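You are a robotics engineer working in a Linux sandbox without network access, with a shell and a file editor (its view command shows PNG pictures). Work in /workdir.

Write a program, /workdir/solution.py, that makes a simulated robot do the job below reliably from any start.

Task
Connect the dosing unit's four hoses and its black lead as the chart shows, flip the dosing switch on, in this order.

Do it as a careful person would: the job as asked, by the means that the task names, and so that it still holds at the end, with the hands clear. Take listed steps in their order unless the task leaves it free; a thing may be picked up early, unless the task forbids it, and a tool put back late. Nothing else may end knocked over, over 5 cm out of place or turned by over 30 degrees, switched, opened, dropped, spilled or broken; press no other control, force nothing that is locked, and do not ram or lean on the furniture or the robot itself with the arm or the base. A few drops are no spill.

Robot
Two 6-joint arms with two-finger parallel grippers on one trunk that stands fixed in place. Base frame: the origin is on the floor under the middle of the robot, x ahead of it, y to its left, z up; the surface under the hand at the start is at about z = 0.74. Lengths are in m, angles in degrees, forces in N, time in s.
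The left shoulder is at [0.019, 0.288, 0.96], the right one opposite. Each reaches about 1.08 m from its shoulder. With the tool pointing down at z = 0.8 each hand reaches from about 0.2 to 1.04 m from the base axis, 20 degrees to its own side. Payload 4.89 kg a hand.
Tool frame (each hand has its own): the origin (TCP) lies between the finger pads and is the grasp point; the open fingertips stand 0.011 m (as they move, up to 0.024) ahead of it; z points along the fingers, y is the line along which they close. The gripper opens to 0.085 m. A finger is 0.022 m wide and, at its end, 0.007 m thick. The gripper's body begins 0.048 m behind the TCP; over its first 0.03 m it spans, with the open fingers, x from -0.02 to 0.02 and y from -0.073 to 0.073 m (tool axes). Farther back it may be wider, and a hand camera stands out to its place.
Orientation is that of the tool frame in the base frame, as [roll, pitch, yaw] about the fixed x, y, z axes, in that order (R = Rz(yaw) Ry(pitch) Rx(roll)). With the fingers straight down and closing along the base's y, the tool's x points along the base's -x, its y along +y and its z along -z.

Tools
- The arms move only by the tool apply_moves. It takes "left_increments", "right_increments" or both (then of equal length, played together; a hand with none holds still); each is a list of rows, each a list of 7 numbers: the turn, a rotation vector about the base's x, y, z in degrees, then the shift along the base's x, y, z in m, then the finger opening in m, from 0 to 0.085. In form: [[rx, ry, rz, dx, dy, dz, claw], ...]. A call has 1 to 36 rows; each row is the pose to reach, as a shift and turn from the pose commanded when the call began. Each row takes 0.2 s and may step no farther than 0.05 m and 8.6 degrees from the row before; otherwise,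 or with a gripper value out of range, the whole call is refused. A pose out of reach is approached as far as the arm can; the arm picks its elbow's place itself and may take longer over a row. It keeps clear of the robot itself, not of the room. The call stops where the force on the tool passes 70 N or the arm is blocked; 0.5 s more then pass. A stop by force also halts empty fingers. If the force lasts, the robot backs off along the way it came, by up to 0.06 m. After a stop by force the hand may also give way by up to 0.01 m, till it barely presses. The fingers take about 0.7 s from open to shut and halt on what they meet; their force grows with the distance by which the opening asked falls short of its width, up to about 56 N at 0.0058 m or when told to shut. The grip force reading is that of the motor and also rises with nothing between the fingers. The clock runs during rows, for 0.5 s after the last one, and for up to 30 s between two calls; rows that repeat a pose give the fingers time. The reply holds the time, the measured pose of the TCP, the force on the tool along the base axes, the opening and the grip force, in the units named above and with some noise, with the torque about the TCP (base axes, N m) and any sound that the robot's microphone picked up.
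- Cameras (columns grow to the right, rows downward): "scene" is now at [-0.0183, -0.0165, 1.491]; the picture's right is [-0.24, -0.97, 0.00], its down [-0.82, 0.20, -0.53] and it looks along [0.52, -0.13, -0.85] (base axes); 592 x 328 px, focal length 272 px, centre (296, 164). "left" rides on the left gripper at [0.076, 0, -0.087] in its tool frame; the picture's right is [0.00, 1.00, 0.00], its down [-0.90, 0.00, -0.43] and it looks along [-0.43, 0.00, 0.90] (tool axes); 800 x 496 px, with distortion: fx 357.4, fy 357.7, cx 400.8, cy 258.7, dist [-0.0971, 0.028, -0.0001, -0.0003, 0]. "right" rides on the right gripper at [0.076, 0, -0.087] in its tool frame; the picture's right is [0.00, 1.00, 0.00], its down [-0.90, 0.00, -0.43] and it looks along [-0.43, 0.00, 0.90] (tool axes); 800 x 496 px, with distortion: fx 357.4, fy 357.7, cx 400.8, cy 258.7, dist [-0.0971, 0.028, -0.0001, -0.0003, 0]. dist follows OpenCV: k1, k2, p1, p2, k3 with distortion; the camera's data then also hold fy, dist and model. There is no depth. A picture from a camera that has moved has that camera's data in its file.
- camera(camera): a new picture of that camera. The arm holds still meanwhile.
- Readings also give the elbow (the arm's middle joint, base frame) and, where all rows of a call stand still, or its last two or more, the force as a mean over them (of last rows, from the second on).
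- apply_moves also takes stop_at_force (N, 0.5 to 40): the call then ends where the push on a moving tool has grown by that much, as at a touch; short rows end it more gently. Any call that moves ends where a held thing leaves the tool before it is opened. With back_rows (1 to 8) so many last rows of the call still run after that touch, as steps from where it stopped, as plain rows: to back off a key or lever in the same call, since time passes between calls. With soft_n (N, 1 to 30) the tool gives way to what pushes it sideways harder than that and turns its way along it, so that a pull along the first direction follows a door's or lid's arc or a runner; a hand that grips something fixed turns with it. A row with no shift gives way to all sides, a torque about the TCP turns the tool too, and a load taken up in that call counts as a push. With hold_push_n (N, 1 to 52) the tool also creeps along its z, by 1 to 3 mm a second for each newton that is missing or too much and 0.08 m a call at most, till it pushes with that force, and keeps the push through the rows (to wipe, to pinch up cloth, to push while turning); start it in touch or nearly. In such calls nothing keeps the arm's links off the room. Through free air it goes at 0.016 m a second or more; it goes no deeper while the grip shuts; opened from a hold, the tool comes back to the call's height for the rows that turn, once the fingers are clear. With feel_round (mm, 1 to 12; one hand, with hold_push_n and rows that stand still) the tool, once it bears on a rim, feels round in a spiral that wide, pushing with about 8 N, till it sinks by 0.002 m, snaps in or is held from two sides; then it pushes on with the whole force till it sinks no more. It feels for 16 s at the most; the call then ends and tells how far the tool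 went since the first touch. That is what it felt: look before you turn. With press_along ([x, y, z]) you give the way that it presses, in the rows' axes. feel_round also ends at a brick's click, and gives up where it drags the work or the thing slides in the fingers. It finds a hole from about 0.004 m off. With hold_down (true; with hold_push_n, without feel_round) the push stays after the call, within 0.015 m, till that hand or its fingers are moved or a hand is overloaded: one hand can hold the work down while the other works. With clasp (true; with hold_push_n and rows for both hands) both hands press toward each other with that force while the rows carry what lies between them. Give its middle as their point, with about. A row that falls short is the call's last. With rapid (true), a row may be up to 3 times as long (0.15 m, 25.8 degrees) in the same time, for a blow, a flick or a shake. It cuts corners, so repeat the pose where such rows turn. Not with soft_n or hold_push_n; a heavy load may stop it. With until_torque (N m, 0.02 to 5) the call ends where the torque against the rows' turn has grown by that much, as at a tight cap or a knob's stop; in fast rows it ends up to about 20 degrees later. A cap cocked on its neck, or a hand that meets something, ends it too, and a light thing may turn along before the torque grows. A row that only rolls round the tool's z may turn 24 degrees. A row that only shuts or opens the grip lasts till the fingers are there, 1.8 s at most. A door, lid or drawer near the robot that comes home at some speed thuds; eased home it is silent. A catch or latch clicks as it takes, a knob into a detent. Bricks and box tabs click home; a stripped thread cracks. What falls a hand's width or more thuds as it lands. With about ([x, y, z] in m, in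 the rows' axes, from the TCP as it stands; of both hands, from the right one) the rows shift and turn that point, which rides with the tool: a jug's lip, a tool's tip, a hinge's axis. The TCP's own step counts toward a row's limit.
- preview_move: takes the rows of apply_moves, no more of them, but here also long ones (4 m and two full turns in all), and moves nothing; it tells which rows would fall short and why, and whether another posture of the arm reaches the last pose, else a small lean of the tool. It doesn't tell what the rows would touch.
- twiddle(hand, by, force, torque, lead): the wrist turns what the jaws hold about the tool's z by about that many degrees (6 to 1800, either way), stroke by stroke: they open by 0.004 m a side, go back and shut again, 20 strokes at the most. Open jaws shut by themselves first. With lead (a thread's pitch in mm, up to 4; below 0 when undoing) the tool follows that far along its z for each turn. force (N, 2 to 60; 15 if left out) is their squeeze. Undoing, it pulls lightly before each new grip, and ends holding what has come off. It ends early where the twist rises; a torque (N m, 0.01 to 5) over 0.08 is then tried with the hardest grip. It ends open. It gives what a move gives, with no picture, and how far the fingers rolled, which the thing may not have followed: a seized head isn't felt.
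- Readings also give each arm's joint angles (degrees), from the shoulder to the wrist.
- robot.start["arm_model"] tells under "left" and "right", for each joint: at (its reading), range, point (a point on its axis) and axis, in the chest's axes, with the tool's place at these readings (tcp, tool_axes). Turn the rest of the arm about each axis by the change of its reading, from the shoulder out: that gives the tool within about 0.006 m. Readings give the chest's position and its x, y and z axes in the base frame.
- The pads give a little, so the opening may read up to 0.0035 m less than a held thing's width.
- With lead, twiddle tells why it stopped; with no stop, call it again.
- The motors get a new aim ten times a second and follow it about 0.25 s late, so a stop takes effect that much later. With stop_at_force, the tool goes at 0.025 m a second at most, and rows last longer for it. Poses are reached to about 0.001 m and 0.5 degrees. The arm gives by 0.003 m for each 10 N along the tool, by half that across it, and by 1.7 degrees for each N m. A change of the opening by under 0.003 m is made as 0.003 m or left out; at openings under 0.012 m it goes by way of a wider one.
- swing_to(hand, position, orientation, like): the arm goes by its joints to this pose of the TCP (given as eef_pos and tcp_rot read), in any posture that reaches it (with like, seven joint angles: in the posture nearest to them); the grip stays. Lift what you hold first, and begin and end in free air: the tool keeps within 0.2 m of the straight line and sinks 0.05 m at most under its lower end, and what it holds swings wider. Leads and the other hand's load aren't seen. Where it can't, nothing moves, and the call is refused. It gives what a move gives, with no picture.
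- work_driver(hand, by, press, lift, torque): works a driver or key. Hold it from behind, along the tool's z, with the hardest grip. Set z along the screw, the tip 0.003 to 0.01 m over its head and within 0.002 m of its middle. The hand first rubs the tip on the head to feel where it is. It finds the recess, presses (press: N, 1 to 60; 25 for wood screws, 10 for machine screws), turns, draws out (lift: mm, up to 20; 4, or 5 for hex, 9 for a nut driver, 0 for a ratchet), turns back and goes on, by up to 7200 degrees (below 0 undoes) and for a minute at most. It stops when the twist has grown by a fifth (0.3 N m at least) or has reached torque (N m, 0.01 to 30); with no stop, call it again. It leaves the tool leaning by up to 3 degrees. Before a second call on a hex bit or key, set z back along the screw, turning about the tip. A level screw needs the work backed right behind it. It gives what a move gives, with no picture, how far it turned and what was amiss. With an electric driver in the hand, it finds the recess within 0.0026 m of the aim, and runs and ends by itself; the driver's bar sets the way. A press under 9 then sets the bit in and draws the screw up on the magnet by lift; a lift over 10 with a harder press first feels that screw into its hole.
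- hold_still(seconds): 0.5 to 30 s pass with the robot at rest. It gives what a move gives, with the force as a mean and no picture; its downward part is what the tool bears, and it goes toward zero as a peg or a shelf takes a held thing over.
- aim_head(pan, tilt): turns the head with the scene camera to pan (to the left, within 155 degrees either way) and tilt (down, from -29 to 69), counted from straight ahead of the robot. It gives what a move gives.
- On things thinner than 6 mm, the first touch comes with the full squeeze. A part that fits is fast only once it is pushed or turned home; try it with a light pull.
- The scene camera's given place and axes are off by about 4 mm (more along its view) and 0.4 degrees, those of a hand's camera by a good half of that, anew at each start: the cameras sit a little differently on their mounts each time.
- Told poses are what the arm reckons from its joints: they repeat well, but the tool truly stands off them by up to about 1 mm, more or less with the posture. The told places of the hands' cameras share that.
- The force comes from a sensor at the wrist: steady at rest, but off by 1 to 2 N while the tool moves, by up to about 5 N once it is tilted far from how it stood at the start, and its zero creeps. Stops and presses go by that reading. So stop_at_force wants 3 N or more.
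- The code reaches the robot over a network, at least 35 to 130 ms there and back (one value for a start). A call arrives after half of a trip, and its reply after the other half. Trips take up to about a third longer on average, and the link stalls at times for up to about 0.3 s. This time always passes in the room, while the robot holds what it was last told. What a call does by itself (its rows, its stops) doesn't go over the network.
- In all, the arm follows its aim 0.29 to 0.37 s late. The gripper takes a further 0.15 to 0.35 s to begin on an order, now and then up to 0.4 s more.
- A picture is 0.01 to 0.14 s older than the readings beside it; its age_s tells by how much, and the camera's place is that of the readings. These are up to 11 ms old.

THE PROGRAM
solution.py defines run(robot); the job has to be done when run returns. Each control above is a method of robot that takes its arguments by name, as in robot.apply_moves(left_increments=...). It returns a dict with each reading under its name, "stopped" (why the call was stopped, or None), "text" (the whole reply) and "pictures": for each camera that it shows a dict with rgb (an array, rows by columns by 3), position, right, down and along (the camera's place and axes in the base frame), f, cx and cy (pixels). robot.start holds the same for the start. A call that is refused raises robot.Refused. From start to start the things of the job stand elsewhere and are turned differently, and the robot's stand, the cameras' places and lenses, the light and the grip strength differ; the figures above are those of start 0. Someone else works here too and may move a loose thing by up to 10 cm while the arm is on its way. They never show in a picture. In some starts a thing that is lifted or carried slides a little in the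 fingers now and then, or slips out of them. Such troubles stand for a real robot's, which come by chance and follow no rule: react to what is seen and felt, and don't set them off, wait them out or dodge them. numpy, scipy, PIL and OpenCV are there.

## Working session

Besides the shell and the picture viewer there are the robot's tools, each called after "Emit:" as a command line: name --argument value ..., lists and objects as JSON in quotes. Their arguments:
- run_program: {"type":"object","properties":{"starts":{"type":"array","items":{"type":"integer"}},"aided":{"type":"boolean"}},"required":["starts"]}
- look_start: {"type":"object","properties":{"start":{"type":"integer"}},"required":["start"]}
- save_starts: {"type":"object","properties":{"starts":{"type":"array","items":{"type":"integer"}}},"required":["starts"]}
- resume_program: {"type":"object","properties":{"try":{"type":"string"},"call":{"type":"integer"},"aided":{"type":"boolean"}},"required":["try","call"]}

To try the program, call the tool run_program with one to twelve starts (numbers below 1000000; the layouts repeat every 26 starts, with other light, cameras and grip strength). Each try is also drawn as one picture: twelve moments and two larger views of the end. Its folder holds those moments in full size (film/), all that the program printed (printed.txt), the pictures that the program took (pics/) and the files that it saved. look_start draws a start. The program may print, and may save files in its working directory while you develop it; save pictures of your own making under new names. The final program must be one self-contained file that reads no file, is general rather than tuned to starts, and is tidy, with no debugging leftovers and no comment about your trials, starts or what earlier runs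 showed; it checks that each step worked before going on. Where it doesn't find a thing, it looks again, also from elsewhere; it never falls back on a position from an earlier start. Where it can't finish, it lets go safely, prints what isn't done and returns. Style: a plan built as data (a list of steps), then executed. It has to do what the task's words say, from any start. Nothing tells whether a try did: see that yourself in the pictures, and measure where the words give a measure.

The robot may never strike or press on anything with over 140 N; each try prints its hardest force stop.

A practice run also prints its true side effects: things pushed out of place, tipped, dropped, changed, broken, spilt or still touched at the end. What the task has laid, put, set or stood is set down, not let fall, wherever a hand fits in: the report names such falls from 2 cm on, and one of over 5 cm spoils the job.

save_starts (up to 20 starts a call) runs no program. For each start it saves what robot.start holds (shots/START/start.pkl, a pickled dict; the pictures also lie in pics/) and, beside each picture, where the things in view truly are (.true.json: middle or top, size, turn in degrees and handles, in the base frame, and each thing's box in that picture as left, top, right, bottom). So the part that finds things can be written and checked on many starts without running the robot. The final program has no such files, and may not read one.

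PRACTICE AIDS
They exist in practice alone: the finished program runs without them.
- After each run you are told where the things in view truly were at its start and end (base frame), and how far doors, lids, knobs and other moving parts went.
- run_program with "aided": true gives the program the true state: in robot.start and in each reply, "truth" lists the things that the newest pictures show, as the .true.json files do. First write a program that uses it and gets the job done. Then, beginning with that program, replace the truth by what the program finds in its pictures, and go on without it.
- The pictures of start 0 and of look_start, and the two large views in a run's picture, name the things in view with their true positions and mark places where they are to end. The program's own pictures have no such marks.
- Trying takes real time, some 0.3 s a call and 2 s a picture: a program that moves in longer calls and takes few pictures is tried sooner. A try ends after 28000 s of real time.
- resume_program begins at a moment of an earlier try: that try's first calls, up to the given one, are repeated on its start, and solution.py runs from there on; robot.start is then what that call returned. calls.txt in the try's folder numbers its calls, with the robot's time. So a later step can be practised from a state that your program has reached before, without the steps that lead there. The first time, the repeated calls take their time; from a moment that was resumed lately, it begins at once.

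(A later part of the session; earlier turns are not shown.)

Emit:
run_program --starts '[26,27,28,29,30,31,32,33,34,35,36,37]' --aided true

```text
start 26: the program ran to its end; ended at 12 s after 12 calls; force stops 0; side effects: none; picture: runs/010_start26/film.png
truly, at the start (base frame, m): red hose middle [0.405, -0.058, 0.747]; red coupling middle [0.475, 0.158, 0.749], turned 153.0 degrees; red coupling middle [0.416, -0.286, 0.748], turned 12.0 degrees; blue hose middle [0.418, -0.037, 0.744]; blue coupling middle [0.408, 0.196, 0.748], turned -1.0 degrees; blue coupling middle [0.442, -0.27, 0.748], turned 11.0 degrees; red hose middle [0.313, 0.043, 0.744]; red coupling middle [0.321, 0.276, 0.748], turned -2.0 degrees; red coupling middle [0.306, -0.191, 0.748], turned 178.0 degrees; blue hose middle [0.362, -0.17, 0.744]; blue coupling middle [0.386, 0.063, 0.748], turned -2.0 degrees; blue coupling middle [0.332, -0.402, 0.748], turned 173.0 degrees; black lead middle [0.274, -0.067, 0.744]; black plug middle [0.258, 0.174, 0.748], turned -176.0 degrees; black plug middle [0.289, -0.308, 0.748], turned 4.0 degrees; dosing switch middle [0.566, -0.164, 0.857], turned to 0.0 degrees (shut 0.0, open 90.0)
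truly, at the end (base frame, m): red hose middle [0.405, -0.058, 0.747]; red coupling middle [0.475, 0.158, 0.749], turned 153.0 degrees; red coupling middle [0.416, -0.286, 0.748], turned 12.0 degrees; blue hose middle [0.418, -0.037, 0.744]; blue coupling middle [0.408, 0.196, 0.748], turned -1.0 degrees; blue coupling middle [0.442, -0.27, 0.748], turned 11.0 degrees; red hose middle [0.313, 0.043, 0.744]; red coupling middle [0.321, 0.276, 0.748], turned -2.0 degrees; red coupling middle [0.306, -0.191, 0.748], turned 178.0 degrees; blue hose middle [0.362, -0.17, 0.744]; blue coupling middle [0.386, 0.063, 0.748], turned -2.0 degrees; blue coupling middle [0.332, -0.402, 0.748], turned 173.0 degrees; black lead middle [0.274, -0.067, 0.744]; black plug middle [0.258, 0.174, 0.748], turned -176.0 degrees; black plug middle [0.289, -0.308, 0.748], turned 4.0 degrees; dosing switch middle [0.566, -0.164, 0.857], turned to 0.0 degrees (shut 0.0, open 90.0)
truly, parts that move: dosing switch turns from 0 (shut) to 90 (open) degrees: 0 at the start, 0 to 0 on the way, 0 at the end
go 1.5 right [0.3601, -0.2501, 1.0297] [-179.8, 25.2, 179.9] F [-0.4, -0.9, 0.3] M [0.11, -0.02, 0.08] w 0.0852 0.1 None []
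go 3.1 left [0.3588, 0.1195, 1.0312] [-179.9, 25.5, -179.7] F [0.0, -0.8, -0.1] M [0.17, -0.01, -0.02] w 0.0852 0.1 None []
go 4.8 right [0.3989, -0.4499, 1.0511] [179.4, 0.2, -179.8] F [-0.7, 0.6, 0.1] M [-0.09, -0.07, -0.01] w 0.0852 0.1 None []
go 6.6 left [0.4302, -0.0448, 1.0297] [179.7, -12.4, 179.9] F [0.1, 0.4, 0.6] M [-0.07, 0.01, 0.03] w 0.0852 0.0 None []
go 9.7 left [0.2581, 0.1545, 0.9001] [-179.8, 23.4, -90.0] F [1.1, -0.6, 0.1] M [0.11, 0.15, 0.1] w 0.0304 0.1 None []
go 10.7 left [0.2574, 0.1543, 0.8301] [-180.0, 23.1, -90.1] F [0.8, -0.3, 0.4] M [0.06, 0.12, 0.08] w 0.0304 0.2 None []
go 12.0 left [0.321, 0.2654, 0.8294] [179.8, 22.6, -90.1] F [0.9, -0.3, -0.4] M [0.1, 0.12, 0.08] w 0.0304 0.1 None []

start 27: the program ran to its end; ended at 13 s after 12 calls; force stops 0; side effects: none; picture: runs/010_start27/film.png
truly, at the start (base frame, m): red hose middle [0.426, 0.083, 0.746]; red coupling middle [0.397, 0.314, 0.748], turned -173.0 degrees; red coupling middle [0.439, -0.15, 0.749], turned -78.0 degrees; blue hose middle [0.336, 0.066, 0.744]; blue coupling middle [0.318, 0.299, 0.748], turned 6.0 degrees; blue coupling middle [0.352, -0.167, 0.748], turned 12.0 degrees; red hose middle [0.295, -0.066, 0.746]; red coupling middle [0.23, 0.156, 0.749], turned 18.0 degrees; red coupling middle [0.308, -0.297, 0.748], turned 177.0 degrees; blue hose middle [0.432, -0.026, 0.744]; blue coupling middle [0.386, 0.203, 0.748], turned 13.0 degrees; blue coupling middle [0.48, -0.255, 0.748], turned -170.0 degrees; black lead middle [0.277, -0.09, 0.744]; black plug middle [0.29, 0.151, 0.748], turned 176.0 degrees; black plug middle [0.264, -0.331, 0.748], turned -3.0 degrees; dosing switch middle [0.566, -0.114, 0.857], turned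 to 0.0 degrees (shut 0.0, open 90.0)
truly, at the end (base frame, m): red hose middle [0.426, 0.083, 0.746]; red coupling middle [0.397, 0.314, 0.748], turned -173.0 degrees; red coupling middle [0.439, -0.15, 0.749], turned -78.0 degrees; blue hose middle [0.336, 0.066, 0.744]; blue coupling middle [0.318, 0.299, 0.748], turned 6.0 degrees; blue coupling middle [0.352, -0.167, 0.748], turned 12.0 degrees; red hose middle [0.295, -0.066, 0.746]; red coupling middle [0.23, 0.156, 0.749], turned 18.0 degrees; red coupling middle [0.308, -0.297, 0.748], turned 177.0 degrees; blue hose middle [0.432, -0.026, 0.744]; blue coupling middle [0.386, 0.203, 0.748], turned 13.0 degrees; blue coupling middle [0.48, -0.255, 0.748], turned -170.0 degrees; black lead middle [0.277, -0.09, 0.744]; black plug middle [0.29, 0.151, 0.748], turned 176.0 degrees; black plug middle [0.264, -0.331, 0.748], turned -3.0 degrees; dosing switch middle [0.566, -0.114, 0.857], turned to 0.0 degrees (shut 0.0, open 90.0)
truly, parts that move: dosing switch turns from 0 (shut) to 90 (open) degrees: 0 at the start, 0 to 0 on the way, 0 at the end
go 1.9 right [0.3598, -0.25, 1.0297] [179.7, 25.0, 179.9] F [-1.2, 1.3, -0.1] M [-0.15, -0.13, -0.07] w 0.0853 0.1 None []
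go 3.6 left [0.3596, 0.1201, 1.03] [-179.9, 25.2, -179.7] F [0.2, -0.2, -0.3] M [0.05, 0.0, -0.01] w 0.0853 0.1 None []
go 5.5 right [0.3999, -0.4502, 1.0507] [179.9, 0.4, 179.9] F [0.4, 0.3, -0.4] M [-0.03, 0.05, -0.01] w 0.0853 0.0 None []
go 7.3 left [0.43, 0.0061, 1.0301] [179.9, -12.1, 179.9] F [-0.3, 0.9, 0.5] M [-0.14, -0.04, 0.03] w 0.0853 0.1 None []
go 10.5 left [0.2899, 0.1306, 0.8995] [-179.6, 23.0, -89.9] F [-0.5, -0.3, 1.0] M [0.0, -0.08, -0.05] w 0.03 0.0 None []
go 11.6 left [0.2903, 0.1313, 0.8303] [179.8, 23.1, -90.2] F [-0.2, -0.3, 1.0] M [-0.02, -0.01, -0.02] w 0.03 0.0 None []
go 12.9 left [0.23, 0.1462, 0.8301] [-180.0, 23.0, -90.2] F [0.7, 0.2, 0.6] M [-0.05, 0.09, 0.02] w 0.03 0.1 None []

start 28: the program ran to its end; ended at 13 s after 12 calls; force stops 0; side effects: none; picture: runs/010_start28/film.png
truly, at the start (base frame, m): red hose middle [0.454, 0.062, 0.744]; red coupling middle [0.455, 0.296, 0.748], turned 0.0 degrees; red coupling middle [0.451, -0.171, 0.748], turned 179.0 degrees; blue hose middle [0.34, 0.079, 0.744]; blue coupling middle [0.343, 0.313, 0.748], turned 0.0 degrees; blue coupling middle [0.336, -0.154, 0.748], turned 8.0 degrees; red hose middle [0.315, 0.011, 0.744]; red coupling middle [0.303, 0.245, 0.748], turned 3.0 degrees; red coupling middle [0.327, -0.222, 0.748], turned -178.0 degrees; blue hose middle [0.369, -0.084, 0.744]; blue coupling middle [0.414, 0.145, 0.748], turned -11.0 degrees; blue coupling middle [0.323, -0.313, 0.748], turned 168.0 degrees; black lead middle [0.253, 0.026, 0.744]; black plug middle [0.249, 0.267, 0.748], turned -179.0 degrees; black plug middle [0.256, -0.216, 0.748], turned 1.0 degrees; dosing switch middle [0.566, -0.114, 0.857], turned to 0.0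 degrees (shut 0.0, open 90.0)
truly, at the end (base frame, m): red hose middle [0.454, 0.062, 0.744]; red coupling middle [0.455, 0.296, 0.748], turned 0.0 degrees; red coupling middle [0.451, -0.171, 0.748], turned 179.0 degrees; blue hose middle [0.34, 0.079, 0.744]; blue coupling middle [0.343, 0.313, 0.748], turned 0.0 degrees; blue coupling middle [0.336, -0.154, 0.748], turned 8.0 degrees; red hose middle [0.315, 0.011, 0.744]; red coupling middle [0.303, 0.245, 0.748], turned 3.0 degrees; red coupling middle [0.327, -0.222, 0.748], turned -178.0 degrees; blue hose middle [0.369, -0.084, 0.744]; blue coupling middle [0.414, 0.145, 0.748], turned -11.0 degrees; blue coupling middle [0.323, -0.313, 0.748], turned 168.0 degrees; black lead middle [0.253, 0.026, 0.744]; black plug middle [0.249, 0.267, 0.748], turned -179.0 degrees; black plug middle [0.256, -0.216, 0.748], turned 1.0 degrees; dosing switch middle [0.566, -0.114, 0.857], turned to 0.0 degrees (shut 0.0, open 90.0)
truly, parts that move: dosing switch turns from 0 (shut) to 90 (open) degrees: 0 at the start, 0 to 0 on the way, 0 at the end
go 1.9 right [0.3595, -0.2502, 1.0298] [179.9, 25.2, 179.9] F [0.3, -0.2, 0.8] M [0.01, 0.05, -0.02] w 0.0853 0.0 None []
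go 3.6 left [0.3597, 0.1197, 1.0302] [179.7, 25.2, 179.8] F [1.0, 1.0, 0.1] M [-0.15, 0.14, -0.05] w 0.0853 0.1 None []
go 5.5 right [0.4001, -0.4501, 1.0499] [-179.9, 0.2, 179.9] F [-0.2, 0.8, 0.1] M [-0.13, -0.03, -0.01] w 0.0853 0.0 None []
go 7.3 left [0.43, 0.0054, 1.0298] [-179.8, -12.2, -179.9] F [-0.3, -0.3, 0.3] M [0.04, -0.03, -0.01] w 0.0853 0.0 None []
go 10.5 left [0.2492, 0.2474, 0.9004] [180.0, 22.9, -89.6] F [0.5, -2.0, -0.2] M [0.28, 0.09, 0.08] w 0.0302 0.0 None []
go 11.6 left [0.2482, 0.2471, 0.8294] [179.9, 23.6, -90.2] F [0.4, -1.4, -0.5] M [0.22, 0.06, 0.08] w 0.0302 0.0 None []
go 12.8 left [0.3035, 0.2347, 0.8301] [180.0, 22.7, -90.1] F [-0.5, -1.1, 0.0] M [0.13, -0.04, 0.03] w 0.0302 0.2 None []

start 29: the program ran to its end; ended at 13 s after 12 calls; force stops 0; side effects: none; picture: runs/010_start29/film.png
truly, at the start (base frame, m): red hose middle [0.46, 0.009, 0.744]; red coupling middle [0.462, 0.242, 0.748], turned 0.0 degrees; red coupling middle [0.458, -0.225, 0.748], turned 179.0 degrees; blue hose middle [0.433, 0.076, 0.744]; blue coupling middle [0.42, 0.31, 0.748], turned 3.0 degrees; blue coupling middle [0.442, -0.157, 0.748], turned 92.0 degrees; red hose middle [0.373, -0.006, 0.744]; red coupling middle [0.395, 0.226, 0.748], turned -6.0 degrees; red coupling middle [0.353, -0.239, 0.748], turned 174.0 degrees; blue hose middle [0.41, -0.127, 0.746]; blue coupling middle [0.489, 0.088, 0.749], turned 161.0 degrees; blue coupling middle [0.386, -0.357, 0.748], turned -1.0 degrees; black lead middle [0.266, 0.05, 0.744]; black plug middle [0.276, 0.292, 0.748], turned 177.0 degrees; black plug middle [0.255, -0.191, 0.748], turned -2.0 degrees; dosing switch middle [0.566, -0.114, 0.857], turned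 to 0.0 degrees (shut 0.0, open 90.0)
truly, at the end (base frame, m): red hose middle [0.46, 0.009, 0.744]; red coupling middle [0.462, 0.242, 0.748], turned 0.0 degrees; red coupling middle [0.458, -0.225, 0.748], turned 179.0 degrees; blue hose middle [0.433, 0.076, 0.744]; blue coupling middle [0.42, 0.31, 0.748], turned 3.0 degrees; blue coupling middle [0.442, -0.157, 0.748], turned 92.0 degrees; red hose middle [0.373, -0.006, 0.744]; red coupling middle [0.395, 0.226, 0.748], turned -6.0 degrees; red coupling middle [0.353, -0.239, 0.748], turned 174.0 degrees; blue hose middle [0.41, -0.127, 0.746]; blue coupling middle [0.489, 0.088, 0.749], turned 161.0 degrees; blue coupling middle [0.386, -0.357, 0.748], turned -1.0 degrees; black lead middle [0.266, 0.05, 0.744]; black plug middle [0.276, 0.292, 0.748], turned 177.0 degrees; black plug middle [0.255, -0.191, 0.748], turned -2.0 degrees; dosing switch middle [0.566, -0.114, 0.857], turned to 0.0 degrees (shut 0.0, open 90.0)
truly, parts that move: dosing switch turns from 0 (shut) to 90 (open) degrees: 0 at the start, 0 to 0 on the way, 0 at the end
go 1.8 right [0.3601, -0.2507, 1.0296] [-179.9, 25.0, 179.9] F [-0.2, -0.6, 0.4] M [0.09, -0.01, 0.08] w 0.0853 0.1 None []
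go 3.5 left [0.3601, 0.1202, 1.0302] [-179.8, 25.1, -179.9] F [-1.0, -0.1, 0.8] M [0.0, -0.07, 0.0] w 0.0853 0.0 None []
go 5.3 right [0.3997, -0.4497, 1.0502] [179.7, 0.3, -179.7] F [0.3, 0.2, 0.3] M [-0.04, 0.04, 0.03] w 0.0853 0.0 None []
go 7.3 left [0.43, 0.0059, 1.0293] [180.0, -12.0, -179.9] F [0.3, -0.1, 0.1] M [0.0, 0.04, 0.0] w 0.0853 0.0 None []
go 10.5 left [0.2762, 0.2722, 0.9006] [-179.9, 22.8, -90.1] F [0.3, -0.6, -0.5] M [0.1, 0.02, -0.03] w 0.0299 0.1 None []
go 11.6 left [0.2754, 0.2718, 0.8301] [179.7, 23.5, -90.2] F [0.0, -0.6, 0.2] M [0.04, -0.01, -0.05] w 0.0299 0.2 None []
go 13.0 left [0.3959, 0.2165, 0.8297] [180.0, 22.8, -90.0] F [-0.3, -0.7, -0.6] M [0.1, -0.04, -0.07] w 0.0299 0.0 None []

start 30: the program ran to its end; ended at 14 s after 12 calls; force stops 0; side effects: none; picture: runs/010_start30/film.png
truly, at the start (base frame, m): red hose middle [0.451, 0.139, 0.744]; red coupling middle [0.458, 0.371, 0.748], turned -7.0 degrees; red coupling middle [0.46, -0.094, 0.748], turned -180.0 degrees; blue hose middle [0.438, 0.039, 0.746]; blue coupling middle [0.491, 0.261, 0.749], turned -48.0 degrees; blue coupling middle [0.474, -0.183, 0.748], turned -154.0 degrees; red hose middle [0.288, 0.066, 0.746]; red coupling middle [0.321, 0.298, 0.749], turned 174.0 degrees; red coupling middle [0.255, -0.165, 0.749], turned -12.0 degrees; blue hose middle [0.416, -0.121, 0.744]; blue coupling middle [0.412, 0.113, 0.748], turned 2.0 degrees; blue coupling middle [0.424, -0.355, 0.748], turned -178.0 degrees; black lead middle [0.285, -0.052, 0.744]; black plug middle [0.238, 0.184, 0.748], turned -173.0 degrees; black plug middle [0.331, -0.29, 0.748], turned 6.0 degrees; dosing switch middle [0.566, -0.114, 0.857], turned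 to 0.0 degrees (shut 0.0, open 90.0)
truly, at the end (base frame, m): red hose middle [0.451, 0.139, 0.744]; red coupling middle [0.458, 0.371, 0.748], turned -7.0 degrees; red coupling middle [0.46, -0.094, 0.748], turned -180.0 degrees; blue hose middle [0.438, 0.039, 0.746]; blue coupling middle [0.491, 0.261, 0.749], turned -48.0 degrees; blue coupling middle [0.474, -0.183, 0.748], turned -154.0 degrees; red hose middle [0.288, 0.066, 0.746]; red coupling middle [0.321, 0.298, 0.749], turned 174.0 degrees; red coupling middle [0.255, -0.165, 0.749], turned -12.0 degrees; blue hose middle [0.416, -0.121, 0.744]; blue coupling middle [0.412, 0.113, 0.748], turned 2.0 degrees; blue coupling middle [0.424, -0.355, 0.748], turned -178.0 degrees; black lead middle [0.285, -0.052, 0.744]; black plug middle [0.238, 0.184, 0.748], turned -173.0 degrees; black plug middle [0.331, -0.29, 0.748], turned 6.0 degrees; dosing switch middle [0.566, -0.114, 0.857], turned to 0.0 degrees (shut 0.0, open 90.0)
truly, parts that move: dosing switch turns from 0 (shut) to 90 (open) degrees: 0 at the start, 0 to 0 on the way, 0 at the end
go 1.9 right [0.3598, -0.2501, 1.0301] [-180.0, 25.1, -179.9] F [0.1, 0.4, 0.5] M [-0.03, 0.05, -0.01] w 0.0852 0.0 None []
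go 3.8 left [0.3596, 0.1205, 1.0299] [179.9, 25.2, 179.8] F [0.6, -1.5, -0.3] M [0.17, 0.07, 0.09] w 0.0852 0.1 None []
go 5.8 right [0.3998, -0.4499, 1.0502] [179.8, 0.0, -179.9] F [-0.1, 0.0, -0.2] M [0.0, -0.03, 0.0] w 0.0852 0.0 None []
go 7.7 left [0.43, 0.0055, 1.0303] [179.8, -12.2, -179.8] F [0.0, -0.1, -0.9] M [0.0, 0.06, -0.01] w 0.0852 0.0 None []
go 10.8 left [0.238, 0.1638, 0.8999] [-179.9, 23.4, -90.1] F [0.0, -0.1, -0.3] M [0.05, -0.01, 0.01] w 0.03 0.1 None []
go 11.9 left [0.2379, 0.1646, 0.8301] [-179.8, 22.9, -90.0] F [0.2, -1.0, -0.3] M [0.13, 0.01, 0.03] w 0.03 0.0 None []
go 13.7 left [0.4125, 0.1028, 0.8293] [179.9, 22.9, -90.0] F [-0.5, -0.6, -0.2] M [0.06, -0.06, -0.02] w 0.03 0.0 None []

start 31: the program ran to its end; ended at 14 s after 12 calls; force stops 0; side effects: none; picture: runs/010_start31/film.png
truly, at the start (base frame, m): red hose middle [0.519, 0.093, 0.744]; red coupling middle [0.521, 0.327, 0.748], turned 0.0 degrees; red coupling middle [0.517, -0.14, 0.748], turned 179.0 degrees; blue hose middle [0.414, 0.126, 0.744]; blue coupling middle [0.412, 0.359, 0.748], turned 1.0 degrees; blue coupling middle [0.415, -0.108, 0.748], turned 10.0 degrees; red hose middle [0.362, -0.034, 0.744]; red coupling middle [0.362, 0.2, 0.748], turned 1.0 degrees; red coupling middle [0.363, -0.267, 0.748], turned 180.0 degrees; blue hose middle [0.476, 0.0, 0.744]; blue coupling middle [0.443, 0.231, 0.748], turned 8.0 degrees; blue coupling middle [0.51, -0.231, 0.748], turned -172.0 degrees; black lead middle [0.318, -0.03, 0.744]; black plug middle [0.315, 0.212, 0.748], turned -179.0 degrees; black plug middle [0.321, -0.271, 0.748], turned 1.0 degrees; dosing switch middle [0.616, -0.064, 0.857], turned to 0.0 degrees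 (shut 0.0, open 90.0)
truly, at the end (base frame, m): red hose middle [0.519, 0.093, 0.744]; red coupling middle [0.521, 0.327, 0.748], turned 0.0 degrees; red coupling middle [0.517, -0.14, 0.748], turned 179.0 degrees; blue hose middle [0.414, 0.126, 0.744]; blue coupling middle [0.412, 0.359, 0.748], turned 1.0 degrees; blue coupling middle [0.415, -0.108, 0.748], turned 10.0 degrees; red hose middle [0.362, -0.034, 0.744]; red coupling middle [0.362, 0.2, 0.748], turned 1.0 degrees; red coupling middle [0.363, -0.267, 0.748], turned 180.0 degrees; blue hose middle [0.476, 0.0, 0.744]; blue coupling middle [0.443, 0.231, 0.748], turned 8.0 degrees; blue coupling middle [0.51, -0.231, 0.748], turned -172.0 degrees; black lead middle [0.318, -0.03, 0.744]; black plug middle [0.315, 0.212, 0.748], turned -179.0 degrees; black plug middle [0.321, -0.271, 0.748], turned 1.0 degrees; dosing switch middle [0.616, -0.064, 0.857], turned to 0.0 degrees (shut 0.0, open 90.0)
truly, parts that move: dosing switch turns from 0 (shut) to 90 (open) degrees: 0 at the start, 0 to 0 on the way, 0 at the end
go 2.8 right [0.36, -0.2499, 1.0302] [180.0, 25.0, -179.9] F [0.2, 0.4, -0.1] M [-0.05, 0.01, -0.01] w 0.0851 0.1 None []
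go 4.7 left [0.3598, 0.1202, 1.0301] [180.0, 25.2, -179.8] F [1.0, 1.0, 0.4] M [-0.1, 0.14, -0.05] w 0.0851 0.0 None []
go 6.6 right [0.3994, -0.4499, 1.0494] [180.0, 0.2, 179.9] F [0.4, -0.7, -0.2] M [0.1, 0.09, -0.02] w 0.0851 0.1 None []
go 8.5 left [0.4796, 0.0562, 1.03] [-179.9, -12.2, 179.9] F [-0.5, -0.7, 0.0] M [0.08, -0.07, 0.0] w 0.0851 0.2 None []
go 11.7 left [0.3155, 0.1919, 0.9005] [-179.8, 23.3, -90.1] F [1.2, 1.0, 1.7] M [-0.21, 0.17, 0.12] w 0.0301 0.0 None []
go 12.7 left [0.3148, 0.1921, 0.8295] [179.7, 23.1, -90.1] F [1.1, 1.4, 2.3] M [-0.31, 0.19, 0.13] w 0.0301 0.0 None []
go 13.9 left [0.3621, 0.19, 0.8295] [-179.9, 22.9, -90.0] F [0.6, 1.0, 1.7] M [-0.24, 0.1, 0.09] w 0.0301 0.2 None []

start 32: the program ran to its end; ended at 14 s after 12 calls; force stops 0; side effects: none; picture: runs/010_start32/film.png
truly, at the start (base frame, m): red hose middle [0.453, 0.128, 0.744]; red coupling middle [0.427, 0.36, 0.748], turned 7.0 degrees; red coupling middle [0.479, -0.104, 0.748], turned -174.0 degrees; blue hose middle [0.332, 0.047, 0.744]; blue coupling middle [0.31, 0.279, 0.748], turned 17.0 degrees; blue coupling middle [0.342, -0.185, 0.748], turned 9.0 degrees; red hose middle [0.305, -0.091, 0.744]; red coupling middle [0.272, 0.14, 0.748], turned -171.0 degrees; red coupling middle [0.319, -0.324, 0.748], turned 11.0 degrees; blue hose middle [0.387, 0.019, 0.744]; blue coupling middle [0.396, 0.252, 0.748], turned -2.0 degrees; blue coupling middle [0.379, -0.215, 0.748], turned 178.0 degrees; black lead middle [0.261, -0.039, 0.744]; black plug middle [0.26, 0.202, 0.748], turned 5.0 degrees; black plug middle [0.261, -0.281, 0.748], turned 2.0 degrees; dosing switch middle [0.566, -0.114, 0.857], turned to 0.0 degrees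 (shut 0.0, open 90.0)
truly, at the end (base frame, m): red hose middle [0.453, 0.128, 0.744]; red coupling middle [0.427, 0.36, 0.748], turned 7.0 degrees; red coupling middle [0.479, -0.104, 0.748], turned -174.0 degrees; blue hose middle [0.332, 0.047, 0.744]; blue coupling middle [0.31, 0.279, 0.748], turned 17.0 degrees; blue coupling middle [0.342, -0.185, 0.748], turned 9.0 degrees; red hose middle [0.305, -0.091, 0.744]; red coupling middle [0.272, 0.14, 0.748], turned -171.0 degrees; red coupling middle [0.319, -0.324, 0.748], turned 11.0 degrees; blue hose middle [0.387, 0.019, 0.744]; blue coupling middle [0.396, 0.252, 0.748], turned -2.0 degrees; blue coupling middle [0.379, -0.215, 0.748], turned 178.0 degrees; black lead middle [0.261, -0.039, 0.744]; black plug middle [0.26, 0.202, 0.748], turned 5.0 degrees; black plug middle [0.261, -0.281, 0.748], turned 2.0 degrees; dosing switch middle [0.566, -0.114, 0.857], turned to 0.0 degrees (shut 0.0, open 90.0)
truly, parts that move: dosing switch turns from 0 (shut) to 90 (open) degrees: 0 at the start, 0 to 0 on the way, 0 at the end
go 2.4 right [0.3595, -0.2505, 1.0299] [180.0, 25.2, 179.8] F [0.3, -0.3, -0.4] M [0.04, 0.04, 0.06] w 0.0851 0.1 None []
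go 4.2 left [0.3595, 0.12, 1.0304] [-179.9, 25.0, -179.7] F [0.8, 1.4, -0.3] M [-0.19, 0.11, -0.05] w 0.0851 0.2 None []
go 6.2 right [0.4, -0.4494, 1.05] [-180.0, 0.1, -179.8] F [-0.2, -0.3, -0.1] M [0.02, -0.01, 0.0] w 0.0851 0.1 None []
go 8.2 left [0.4299, 0.0056, 1.0299] [179.8, -12.0, 179.8] F [-0.5, -0.1, -1.0] M [-0.02, -0.03, 0.0] w 0.0851 0.1 None []
go 11.7 left [0.2602, 0.1822, 0.8996] [-179.7, 23.0, -90.0] F [1.3, -0.3, 0.0] M [0.01, 0.19, 0.08] w 0.0304 0.0 None []
go 12.9 left [0.2595, 0.182, 0.8308] [179.8, 23.0, -90.1] F [0.5, -0.3, -0.8] M [0.05, 0.06, 0.04] w 0.0304 0.1 None []
go 14.2 left [0.2724, 0.1297, 0.8291] [179.9, 23.0, -90.0] F [0.0, 0.0, -0.8] M [0.01, 0.03, 0.0] w 0.0304 0.1 None []

start 33: the program ran to its end; ended at 13 s after 12 calls; force stops 0; side effects: none; picture: runs/010_start33/film.png
truly, at the start (base frame, m): red hose middle [0.434, 0.031, 0.744]; red coupling middle [0.409, 0.263, 0.748], turned 14.0 degrees; red coupling middle [0.457, -0.202, 0.748], turned -174.0 degrees; blue hose middle [0.329, 0.05, 0.744]; blue coupling middle [0.314, 0.283, 0.748], turned 4.0 degrees; blue coupling middle [0.343, -0.183, 0.748], turned 11.0 degrees; red hose middle [0.283, 0.025, 0.744]; red coupling middle [0.271, 0.258, 0.748], turned 4.0 degrees; red coupling middle [0.288, -0.209, 0.748], turned 177.0 degrees; blue hose middle [0.377, -0.054, 0.744]; blue coupling middle [0.359, 0.179, 0.748], turned 18.0 degrees; blue coupling middle [0.368, -0.287, 0.748], turned 174.0 degrees; black lead middle [0.309, -0.102, 0.744]; black plug middle [0.305, 0.139, 0.748], turned 177.0 degrees; black plug middle [0.321, -0.344, 0.748], turned 2.0 degrees; dosing switch middle [0.566, -0.114, 0.857], turned to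 0.0 degrees (shut 0.0, open 90.0)
truly, at the end (base frame, m): red hose middle [0.434, 0.031, 0.744]; red coupling middle [0.409, 0.263, 0.748], turned 14.0 degrees; red coupling middle [0.457, -0.202, 0.748], turned -174.0 degrees; blue hose middle [0.329, 0.05, 0.744]; blue coupling middle [0.314, 0.283, 0.748], turned 4.0 degrees; blue coupling middle [0.343, -0.183, 0.748], turned 11.0 degrees; red hose middle [0.283, 0.025, 0.744]; red coupling middle [0.271, 0.258, 0.748], turned 4.0 degrees; red coupling middle [0.288, -0.209, 0.748], turned 177.0 degrees; blue hose middle [0.377, -0.054, 0.744]; blue coupling middle [0.359, 0.179, 0.748], turned 18.0 degrees; blue coupling middle [0.368, -0.287, 0.748], turned 174.0 degrees; black lead middle [0.309, -0.102, 0.744]; black plug middle [0.305, 0.139, 0.748], turned 177.0 degrees; black plug middle [0.321, -0.344, 0.748], turned 2.0 degrees; dosing switch middle [0.566, -0.114, 0.857], turned to 0.0 degrees (shut 0.0, open 90.0)
truly, parts that move: dosing switch turns from 0 (shut) to 90 (open) degrees: 0 at the start, 0 to 0 on the way, 0 at the end
go 2.1 right [0.3593, -0.2502, 1.0304] [180.0, 25.3, 179.7] F [0.1, 0.9, -0.2] M [-0.07, 0.02, 0.01] w 0.0853 0.1 None []
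go 3.9 left [0.3598, 0.12, 1.0304] [-180.0, 25.2, 179.9] F [0.5, 0.0, -0.9] M [0.0, 0.04, -0.02] w 0.0853 0.1 None []
go 5.7 right [0.4007, -0.4498, 1.0496] [179.9, -0.1, 180.0] F [0.2, -0.1, 0.0] M [0.01, 0.02, 0.01] w 0.0853 0.0 None []
go 7.6 left [0.4301, 0.0061, 1.0295] [179.7, -12.1, -179.8] F [-0.7, 0.6, 0.3] M [-0.07, -0.09, 0.03] w 0.0853 0.1 None []
go 10.8 left [0.3051, 0.119, 0.9005] [-179.6, 23.2, -89.9] F [1.0, 1.1, 0.5] M [-0.13, 0.16, 0.07] w 0.0304 0.0 None []
go 11.9 left [0.3049, 0.1188, 0.83] [179.7, 22.9, -90.2] F [0.7, 1.7, 0.3] M [-0.22, 0.11, 0.08] w 0.0304 0.1 None []
go 13.2 left [0.2706, 0.2475, 0.8295] [179.9, 22.8, -90.1] F [0.9, 1.0, -0.2] M [-0.06, 0.13, 0.07] w 0.0304 0.0 None []

start 34: the program ran to its end; ended at 14 s after 12 calls; force stops 0; side effects: none; picture: runs/010_start34/film.png
truly, at the start (base frame, m): red hose middle [0.537, 0.131, 0.745]; red coupling middle [0.516, 0.363, 0.748], turned -177.0 degrees; red coupling middle [0.582, -0.098, 0.749], turned 6.0 degrees; blue hose middle [0.555, 0.009, 0.744]; blue coupling middle [0.564, 0.243, 0.748], turned -1.0 degrees; blue coupling middle [0.544, -0.224, 0.748], turned 2.0 degrees; red hose middle [0.431, 0.046, 0.744]; red coupling middle [0.426, 0.279, 0.748], turned 2.0 degrees; red coupling middle [0.438, -0.188, 0.748], turned -179.0 degrees; blue hose middle [0.471, -0.105, 0.744]; blue coupling middle [0.504, 0.126, 0.748], turned -8.0 degrees; blue coupling middle [0.438, -0.336, 0.748], turned 171.0 degrees; black lead middle [0.379, -0.057, 0.744]; black plug middle [0.386, 0.185, 0.748], turned 178.0 degrees; black plug middle [0.371, -0.298, 0.748], turned -2.0 degrees; dosing switch middle [0.666, -0.114, 0.857], turned to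 0.0 degrees (shut 0.0, open 90.0)
truly, at the end (base frame, m): red hose middle [0.537, 0.131, 0.745]; red coupling middle [0.516, 0.363, 0.748], turned -177.0 degrees; red coupling middle [0.582, -0.098, 0.749], turned 6.0 degrees; blue hose middle [0.555, 0.009, 0.744]; blue coupling middle [0.564, 0.243, 0.748], turned -1.0 degrees; blue coupling middle [0.544, -0.224, 0.748], turned 2.0 degrees; red hose middle [0.431, 0.046, 0.744]; red coupling middle [0.426, 0.279, 0.748], turned 2.0 degrees; red coupling middle [0.438, -0.188, 0.748], turned -179.0 degrees; blue hose middle [0.471, -0.105, 0.744]; blue coupling middle [0.504, 0.126, 0.748], turned -8.0 degrees; blue coupling middle [0.438, -0.336, 0.748], turned 171.0 degrees; black lead middle [0.379, -0.057, 0.744]; black plug middle [0.386, 0.185, 0.748], turned 178.0 degrees; black plug middle [0.371, -0.298, 0.748], turned -2.0 degrees; dosing switch middle [0.666, -0.114, 0.857], turned to 0.0 degrees (shut 0.0, open 90.0)
truly, parts that move: dosing switch turns from 0 (shut) to 90 (open) degrees: 0 at the start, 0 to 0 on the way, 0 at the end
go 2.2 right [0.36, -0.251, 1.0299] [-179.8, 25.2, -180.0] F [-0.1, -0.1, 1.7] M [-0.01, 0.11, 0.0] w 0.0852 0.0 None []
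go 3.9 left [0.3602, 0.1202, 1.03] [180.0, 25.2, -179.8] F [0.3, -0.2, -2.0] M [0.02, -0.09, 0.01] w 0.0852 0.0 None []
go 5.8 right [0.4001, -0.4499, 1.0499] [179.5, 0.1, 179.7] F [-0.2, 0.4, -0.4] M [-0.07, -0.04, 0.01] w 0.0852 0.1 None []
go 7.8 left [0.5292, 0.0061, 1.0295] [180.0, -12.0, -179.9] F [-0.4, -0.2, 0.5] M [0.03, -0.09, -0.02] w 0.0852 0.0 None []
go 11.1 left [0.3861, 0.1654, 0.9005] [-180.0, 22.9, -90.1] F [0.1, -1.3, -1.2] M [0.23, -0.02, 0.01] w 0.0304 0.0 None []
go 12.2 left [0.3864, 0.1646, 0.8304] [179.9, 23.1, -90.1] F [-0.1, -1.7, -1.2] M [0.27, -0.04, -0.01] w 0.0304 0.1 None []
go 13.7 left [0.5046, 0.1158, 0.8292] [179.8, 23.2, -90.1] F [0.2, -1.9, -1.9] M [0.34, 0.0, 0.02] w 0.0304 0.0 None []

start 35: the program ran to its end; ended at 14 s after 12 calls; force stops 0; side effects: none; picture: runs/010_start35/film.png
truly, at the start (base frame, m): red hose middle [0.498, 0.072, 0.747]; red coupling middle [0.52, 0.304, 0.749], turned -18.0 degrees; red coupling middle [0.467, -0.159, 0.749], turned -179.0 degrees; blue hose middle [0.517, 0.145, 0.744]; blue coupling middle [0.499, 0.378, 0.748], turned 6.0 degrees; blue coupling middle [0.53, -0.088, 0.748], turned 175.0 degrees; red hose middle [0.373, 0.023, 0.744]; red coupling middle [0.378, 0.256, 0.748], turned -1.0 degrees; red coupling middle [0.384, -0.209, 0.748], turned -174.0 degrees; blue hose middle [0.479, -0.004, 0.744]; blue coupling middle [0.458, 0.228, 0.748], turned 5.0 degrees; blue coupling middle [0.501, -0.237, 0.748], turned -176.0 degrees; black lead middle [0.347, -0.05, 0.744]; black plug middle [0.333, 0.191, 0.748], turned -177.0 degrees; black plug middle [0.361, -0.291, 0.748], turned 6.0 degrees; dosing switch middle [0.616, -0.064, 0.857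], turned to 0.0 degrees (shut 0.0, open 90.0)
truly, at the end (base frame, m): red hose middle [0.498, 0.072, 0.747]; red coupling middle [0.52, 0.304, 0.749], turned -18.0 degrees; red coupling middle [0.467, -0.159, 0.749], turned -179.0 degrees; blue hose middle [0.517, 0.145, 0.744]; blue coupling middle [0.499, 0.378, 0.748], turned 6.0 degrees; blue coupling middle [0.53, -0.088, 0.748], turned 175.0 degrees; red hose middle [0.373, 0.023, 0.744]; red coupling middle [0.378, 0.256, 0.748], turned -1.0 degrees; red coupling middle [0.384, -0.209, 0.748], turned -174.0 degrees; blue hose middle [0.479, -0.004, 0.744]; blue coupling middle [0.458, 0.228, 0.748], turned 5.0 degrees; blue coupling middle [0.501, -0.237, 0.748], turned -176.0 degrees; black lead middle [0.347, -0.05, 0.744]; black plug middle [0.333, 0.191, 0.748], turned -177.0 degrees; black plug middle [0.361, -0.291, 0.748], turned 6.0 degrees; dosing switch middle [0.616, -0.064, 0.857], turned to 0.0 degrees (shut 0.0, open 90.0)
truly, parts that move: dosing switch turns from 0 (shut) to 90 (open) degrees: 0 at the start, 0 to 0 on the way, 0 at the end
go 2.3 right [0.3599, -0.2508, 1.0296] [179.8, 25.1, 179.9] F [0.4, 0.7, -0.9] M [-0.08, 0.0, -0.04] w 0.0853 0.1 None []
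go 4.0 left [0.3599, 0.1204, 1.0303] [179.8, 24.9, 179.7] F [0.8, -0.2, 0.6] M [0.03, 0.19, 0.01] w 0.0853 0.0 None []
go 6.0 right [0.4, -0.4499, 1.0509] [-179.9, 0.1, -179.8] F [0.1, 0.1, 0.0] M [-0.02, 0.01, -0.01] w 0.0853 0.0 None []
go 8.0 left [0.4787, 0.0557, 1.0293] [179.8, -11.8, -179.9] F [-0.5, 0.1, -0.8] M [-0.04, -0.05, 0.01] w 0.0853 0.0 None []
go 11.2 left [0.334, 0.1711, 0.9009] [180.0, 23.1, -89.9] F [0.1, -0.3, 0.6] M [-0.02, 0.0, -0.02] w 0.0303 0.0 None []
go 12.3 left [0.3326, 0.1712, 0.8299] [179.9, 23.2, -90.0] F [0.3, -0.4, 0.0] M [0.0, 0.04, 0.02] w 0.0303 0.3 None []
go 13.7 left [0.458, 0.2178, 0.8296] [-179.8, 22.9, -89.8] F [-0.1, -0.6, 0.1] M [0.02, -0.02, -0.04] w 0.0303 0.1 None []

start 36: the program ran to its end; ended at 14 s after 12 calls; force stops 0; side effects: none; picture: runs/010_start36/film.png
truly, at the start (base frame, m): red hose middle [0.387, 0.008, 0.744]; red coupling middle [0.386, 0.242, 0.748], turned 0.0 degrees; red coupling middle [0.376, -0.225, 0.748], turned 175.0 degrees; blue hose middle [0.351, 0.107, 0.745]; blue coupling middle [0.353, 0.341, 0.748], turned 1.0 degrees; blue coupling middle [0.324, -0.124, 0.749], turned 173.0 degrees; red hose middle [0.335, -0.107, 0.744]; red coupling middle [0.313, 0.126, 0.748], turned 7.0 degrees; red coupling middle [0.359, -0.339, 0.748], turned -175.0 degrees; blue hose middle [0.427, -0.07, 0.744]; blue coupling middle [0.397, 0.161, 0.748], turned -174.0 degrees; blue coupling middle [0.458, -0.302, 0.748], turned -174.0 degrees; black lead middle [0.254, -0.09, 0.744]; black plug middle [0.254, 0.151, 0.748], turned 180.0 degrees; black plug middle [0.254, -0.332, 0.748], turned 0.0 degrees; dosing switch middle [0.566, -0.114, 0.857], turned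 to 0.0 degrees (shut 0.0, open 90.0)
truly, at the end (base frame, m): red hose middle [0.387, 0.008, 0.744]; red coupling middle [0.386, 0.242, 0.748], turned 0.0 degrees; red coupling middle [0.376, -0.225, 0.748], turned 175.0 degrees; blue hose middle [0.351, 0.107, 0.745]; blue coupling middle [0.353, 0.341, 0.748], turned 1.0 degrees; blue coupling middle [0.324, -0.124, 0.749], turned 173.0 degrees; red hose middle [0.335, -0.107, 0.744]; red coupling middle [0.313, 0.126, 0.748], turned 7.0 degrees; red coupling middle [0.359, -0.339, 0.748], turned -175.0 degrees; blue hose middle [0.427, -0.07, 0.744]; blue coupling middle [0.397, 0.161, 0.748], turned -174.0 degrees; blue coupling middle [0.458, -0.302, 0.748], turned -174.0 degrees; black lead middle [0.254, -0.09, 0.744]; black plug middle [0.254, 0.151, 0.748], turned 180.0 degrees; black plug middle [0.254, -0.332, 0.748], turned 0.0 degrees; dosing switch middle [0.566, -0.114, 0.857], turned to 0.0 degrees (shut 0.0, open 90.0)
truly, parts that move: dosing switch turns from 0 (shut) to 90 (open) degrees: 0 at the start, 0 to 0 on the way, 0 at the end
go 2.1 right [0.3593, -0.25, 1.0294] [-179.9, 25.0, -180.0] F [-0.2, -1.1, 0.8] M [0.17, 0.01, 0.07] w 0.0853 0.0 None []
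go 4.2 left [0.3595, 0.1199, 1.0303] [179.8, 25.1, 179.8] F [0.7, 0.4, 0.5] M [-0.08, 0.13, -0.03] w 0.0853 0.0 None []
go 6.3 right [0.4001, -0.4506, 1.0506] [179.4, 0.1, -179.8] F [0.0, 0.3, -0.1] M [-0.05, 0.01, 0.01] w 0.0853 0.0 None []
go 8.3 left [0.4299, 0.0051, 1.0295] [179.9, -11.8, -179.8] F [0.2, 0.4, 0.3] M [-0.06, 0.03, 0.03] w 0.0853 0.0 None []
go 11.6 left [0.2533, 0.1316, 0.9] [-179.9, 23.0, -90.2] F [-0.2, 0.7, 0.8] M [-0.11, -0.05, 0.03] w 0.0301 0.1 None []
go 12.8 left [0.2548, 0.1306, 0.8301] [179.9, 23.0, -89.6] F [-0.7, 1.0, 1.0] M [-0.15, -0.13, -0.01] w 0.0301 0.1 None []
go 14.1 left [0.3132, 0.117, 0.8302] [179.9, 22.9, -90.2] F [-0.8, 1.2, -0.1] M [-0.16, -0.14, -0.02] w 0.0301 0.1 None []

start 37: the program ran to its end; ended at 14 s after 12 calls; force stops 0; side effects: none; picture: runs/010_start37/film.png
truly, at the start (base frame, m): red hose middle [0.445, 0.172, 0.745]; red coupling middle [0.448, 0.406, 0.749], turned -180.0 degrees; red coupling middle [0.426, -0.06, 0.749], turned -55.0 degrees; blue hose middle [0.422, 0.074, 0.746]; blue coupling middle [0.346, 0.296, 0.749], turned -88.0 degrees; blue coupling middle [0.489, -0.149, 0.748], turned 17.0 degrees; red hose middle [0.371, 0.11, 0.744]; red coupling middle [0.423, 0.337, 0.748], turned -15.0 degrees; red coupling middle [0.337, -0.121, 0.748], turned 172.0 degrees; blue hose middle [0.415, -0.055, 0.746]; blue coupling middle [0.477, 0.168, 0.749], turned -78.0 degrees; blue coupling middle [0.391, -0.286, 0.749], turned 178.0 degrees; black lead middle [0.263, 0.006, 0.744]; black plug middle [0.261, 0.247, 0.748], turned -180.0 degrees; black plug middle [0.264, -0.236, 0.748], turned 0.0 degrees; dosing switch middle [0.566, -0.064, 0.857],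 turned to 0.0 degrees (shut 0.0, open 90.0)
truly, at the end (base frame, m): red hose middle [0.445, 0.172, 0.745]; red coupling middle [0.448, 0.406, 0.749], turned -180.0 degrees; red coupling middle [0.426, -0.06, 0.749], turned -55.0 degrees; blue hose middle [0.422, 0.074, 0.746]; blue coupling middle [0.346, 0.296, 0.749], turned -88.0 degrees; blue coupling middle [0.489, -0.149, 0.748], turned 17.0 degrees; red hose middle [0.371, 0.11, 0.744]; red coupling middle [0.423, 0.337, 0.748], turned -15.0 degrees; red coupling middle [0.337, -0.121, 0.748], turned 172.0 degrees; blue hose middle [0.415, -0.055, 0.746]; blue coupling middle [0.477, 0.168, 0.749], turned -78.0 degrees; blue coupling middle [0.391, -0.286, 0.749], turned 178.0 degrees; black lead middle [0.263, 0.006, 0.744]; black plug middle [0.261, 0.247, 0.748], turned -180.0 degrees; black plug middle [0.264, -0.236, 0.748], turned 0.0 degrees; dosing switch middle [0.566, -0.064, 0.857], turned to 0.0 degrees (shut 0.0, open 90.0)
truly, parts that move: dosing switch turns from 0 (shut) to 90 (open) degrees: 0 at the start, 0 to 0 on the way, 0 at the end
go 2.1 right [0.3598, -0.25, 1.0295] [179.9, 24.9, -180.0] F [-0.4, 0.7, -0.3] M [-0.09, -0.06, -0.03] w 0.0853 0.1 None []
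go 3.9 left [0.3601, 0.12, 1.0301] [179.9, 25.2, 180.0] F [2.0, -0.3, 0.3] M [0.0, 0.3, 0.01] w 0.0853 0.1 None []
go 5.9 right [0.3999, -0.4504, 1.0505] [179.8, 0.2, 179.9] F [0.3, 1.0, -0.8] M [-0.16, 0.05, -0.01] w 0.0853 0.0 None []
go 7.9 left [0.4294, 0.0555, 1.0304] [179.8, -12.2, 180.0] F [-0.5, 0.3, 0.1] M [-0.06, -0.08, 0.03] w 0.0853 0.1 None []
go 11.2 left [0.261, 0.2269, 0.8996] [-179.8, 23.3, -89.9] F [2.2, -0.3, 1.5] M [-0.03, 0.28, 0.16] w 0.0304 0.0 None []
go 12.5 left [0.2609, 0.2276, 0.8305] [-179.8, 22.9, -89.9] F [0.5, -1.1, 2.9] M [-0.01, 0.04, 0.07] w 0.0304 0.2 None []
go 13.9 left [0.3461, 0.2862, 0.8293] [179.7, 23.0, -90.0] F [0.7, -0.4, 1.0] M [0.02, 0.06, 0.06] w 0.0304 0.1 None []
```

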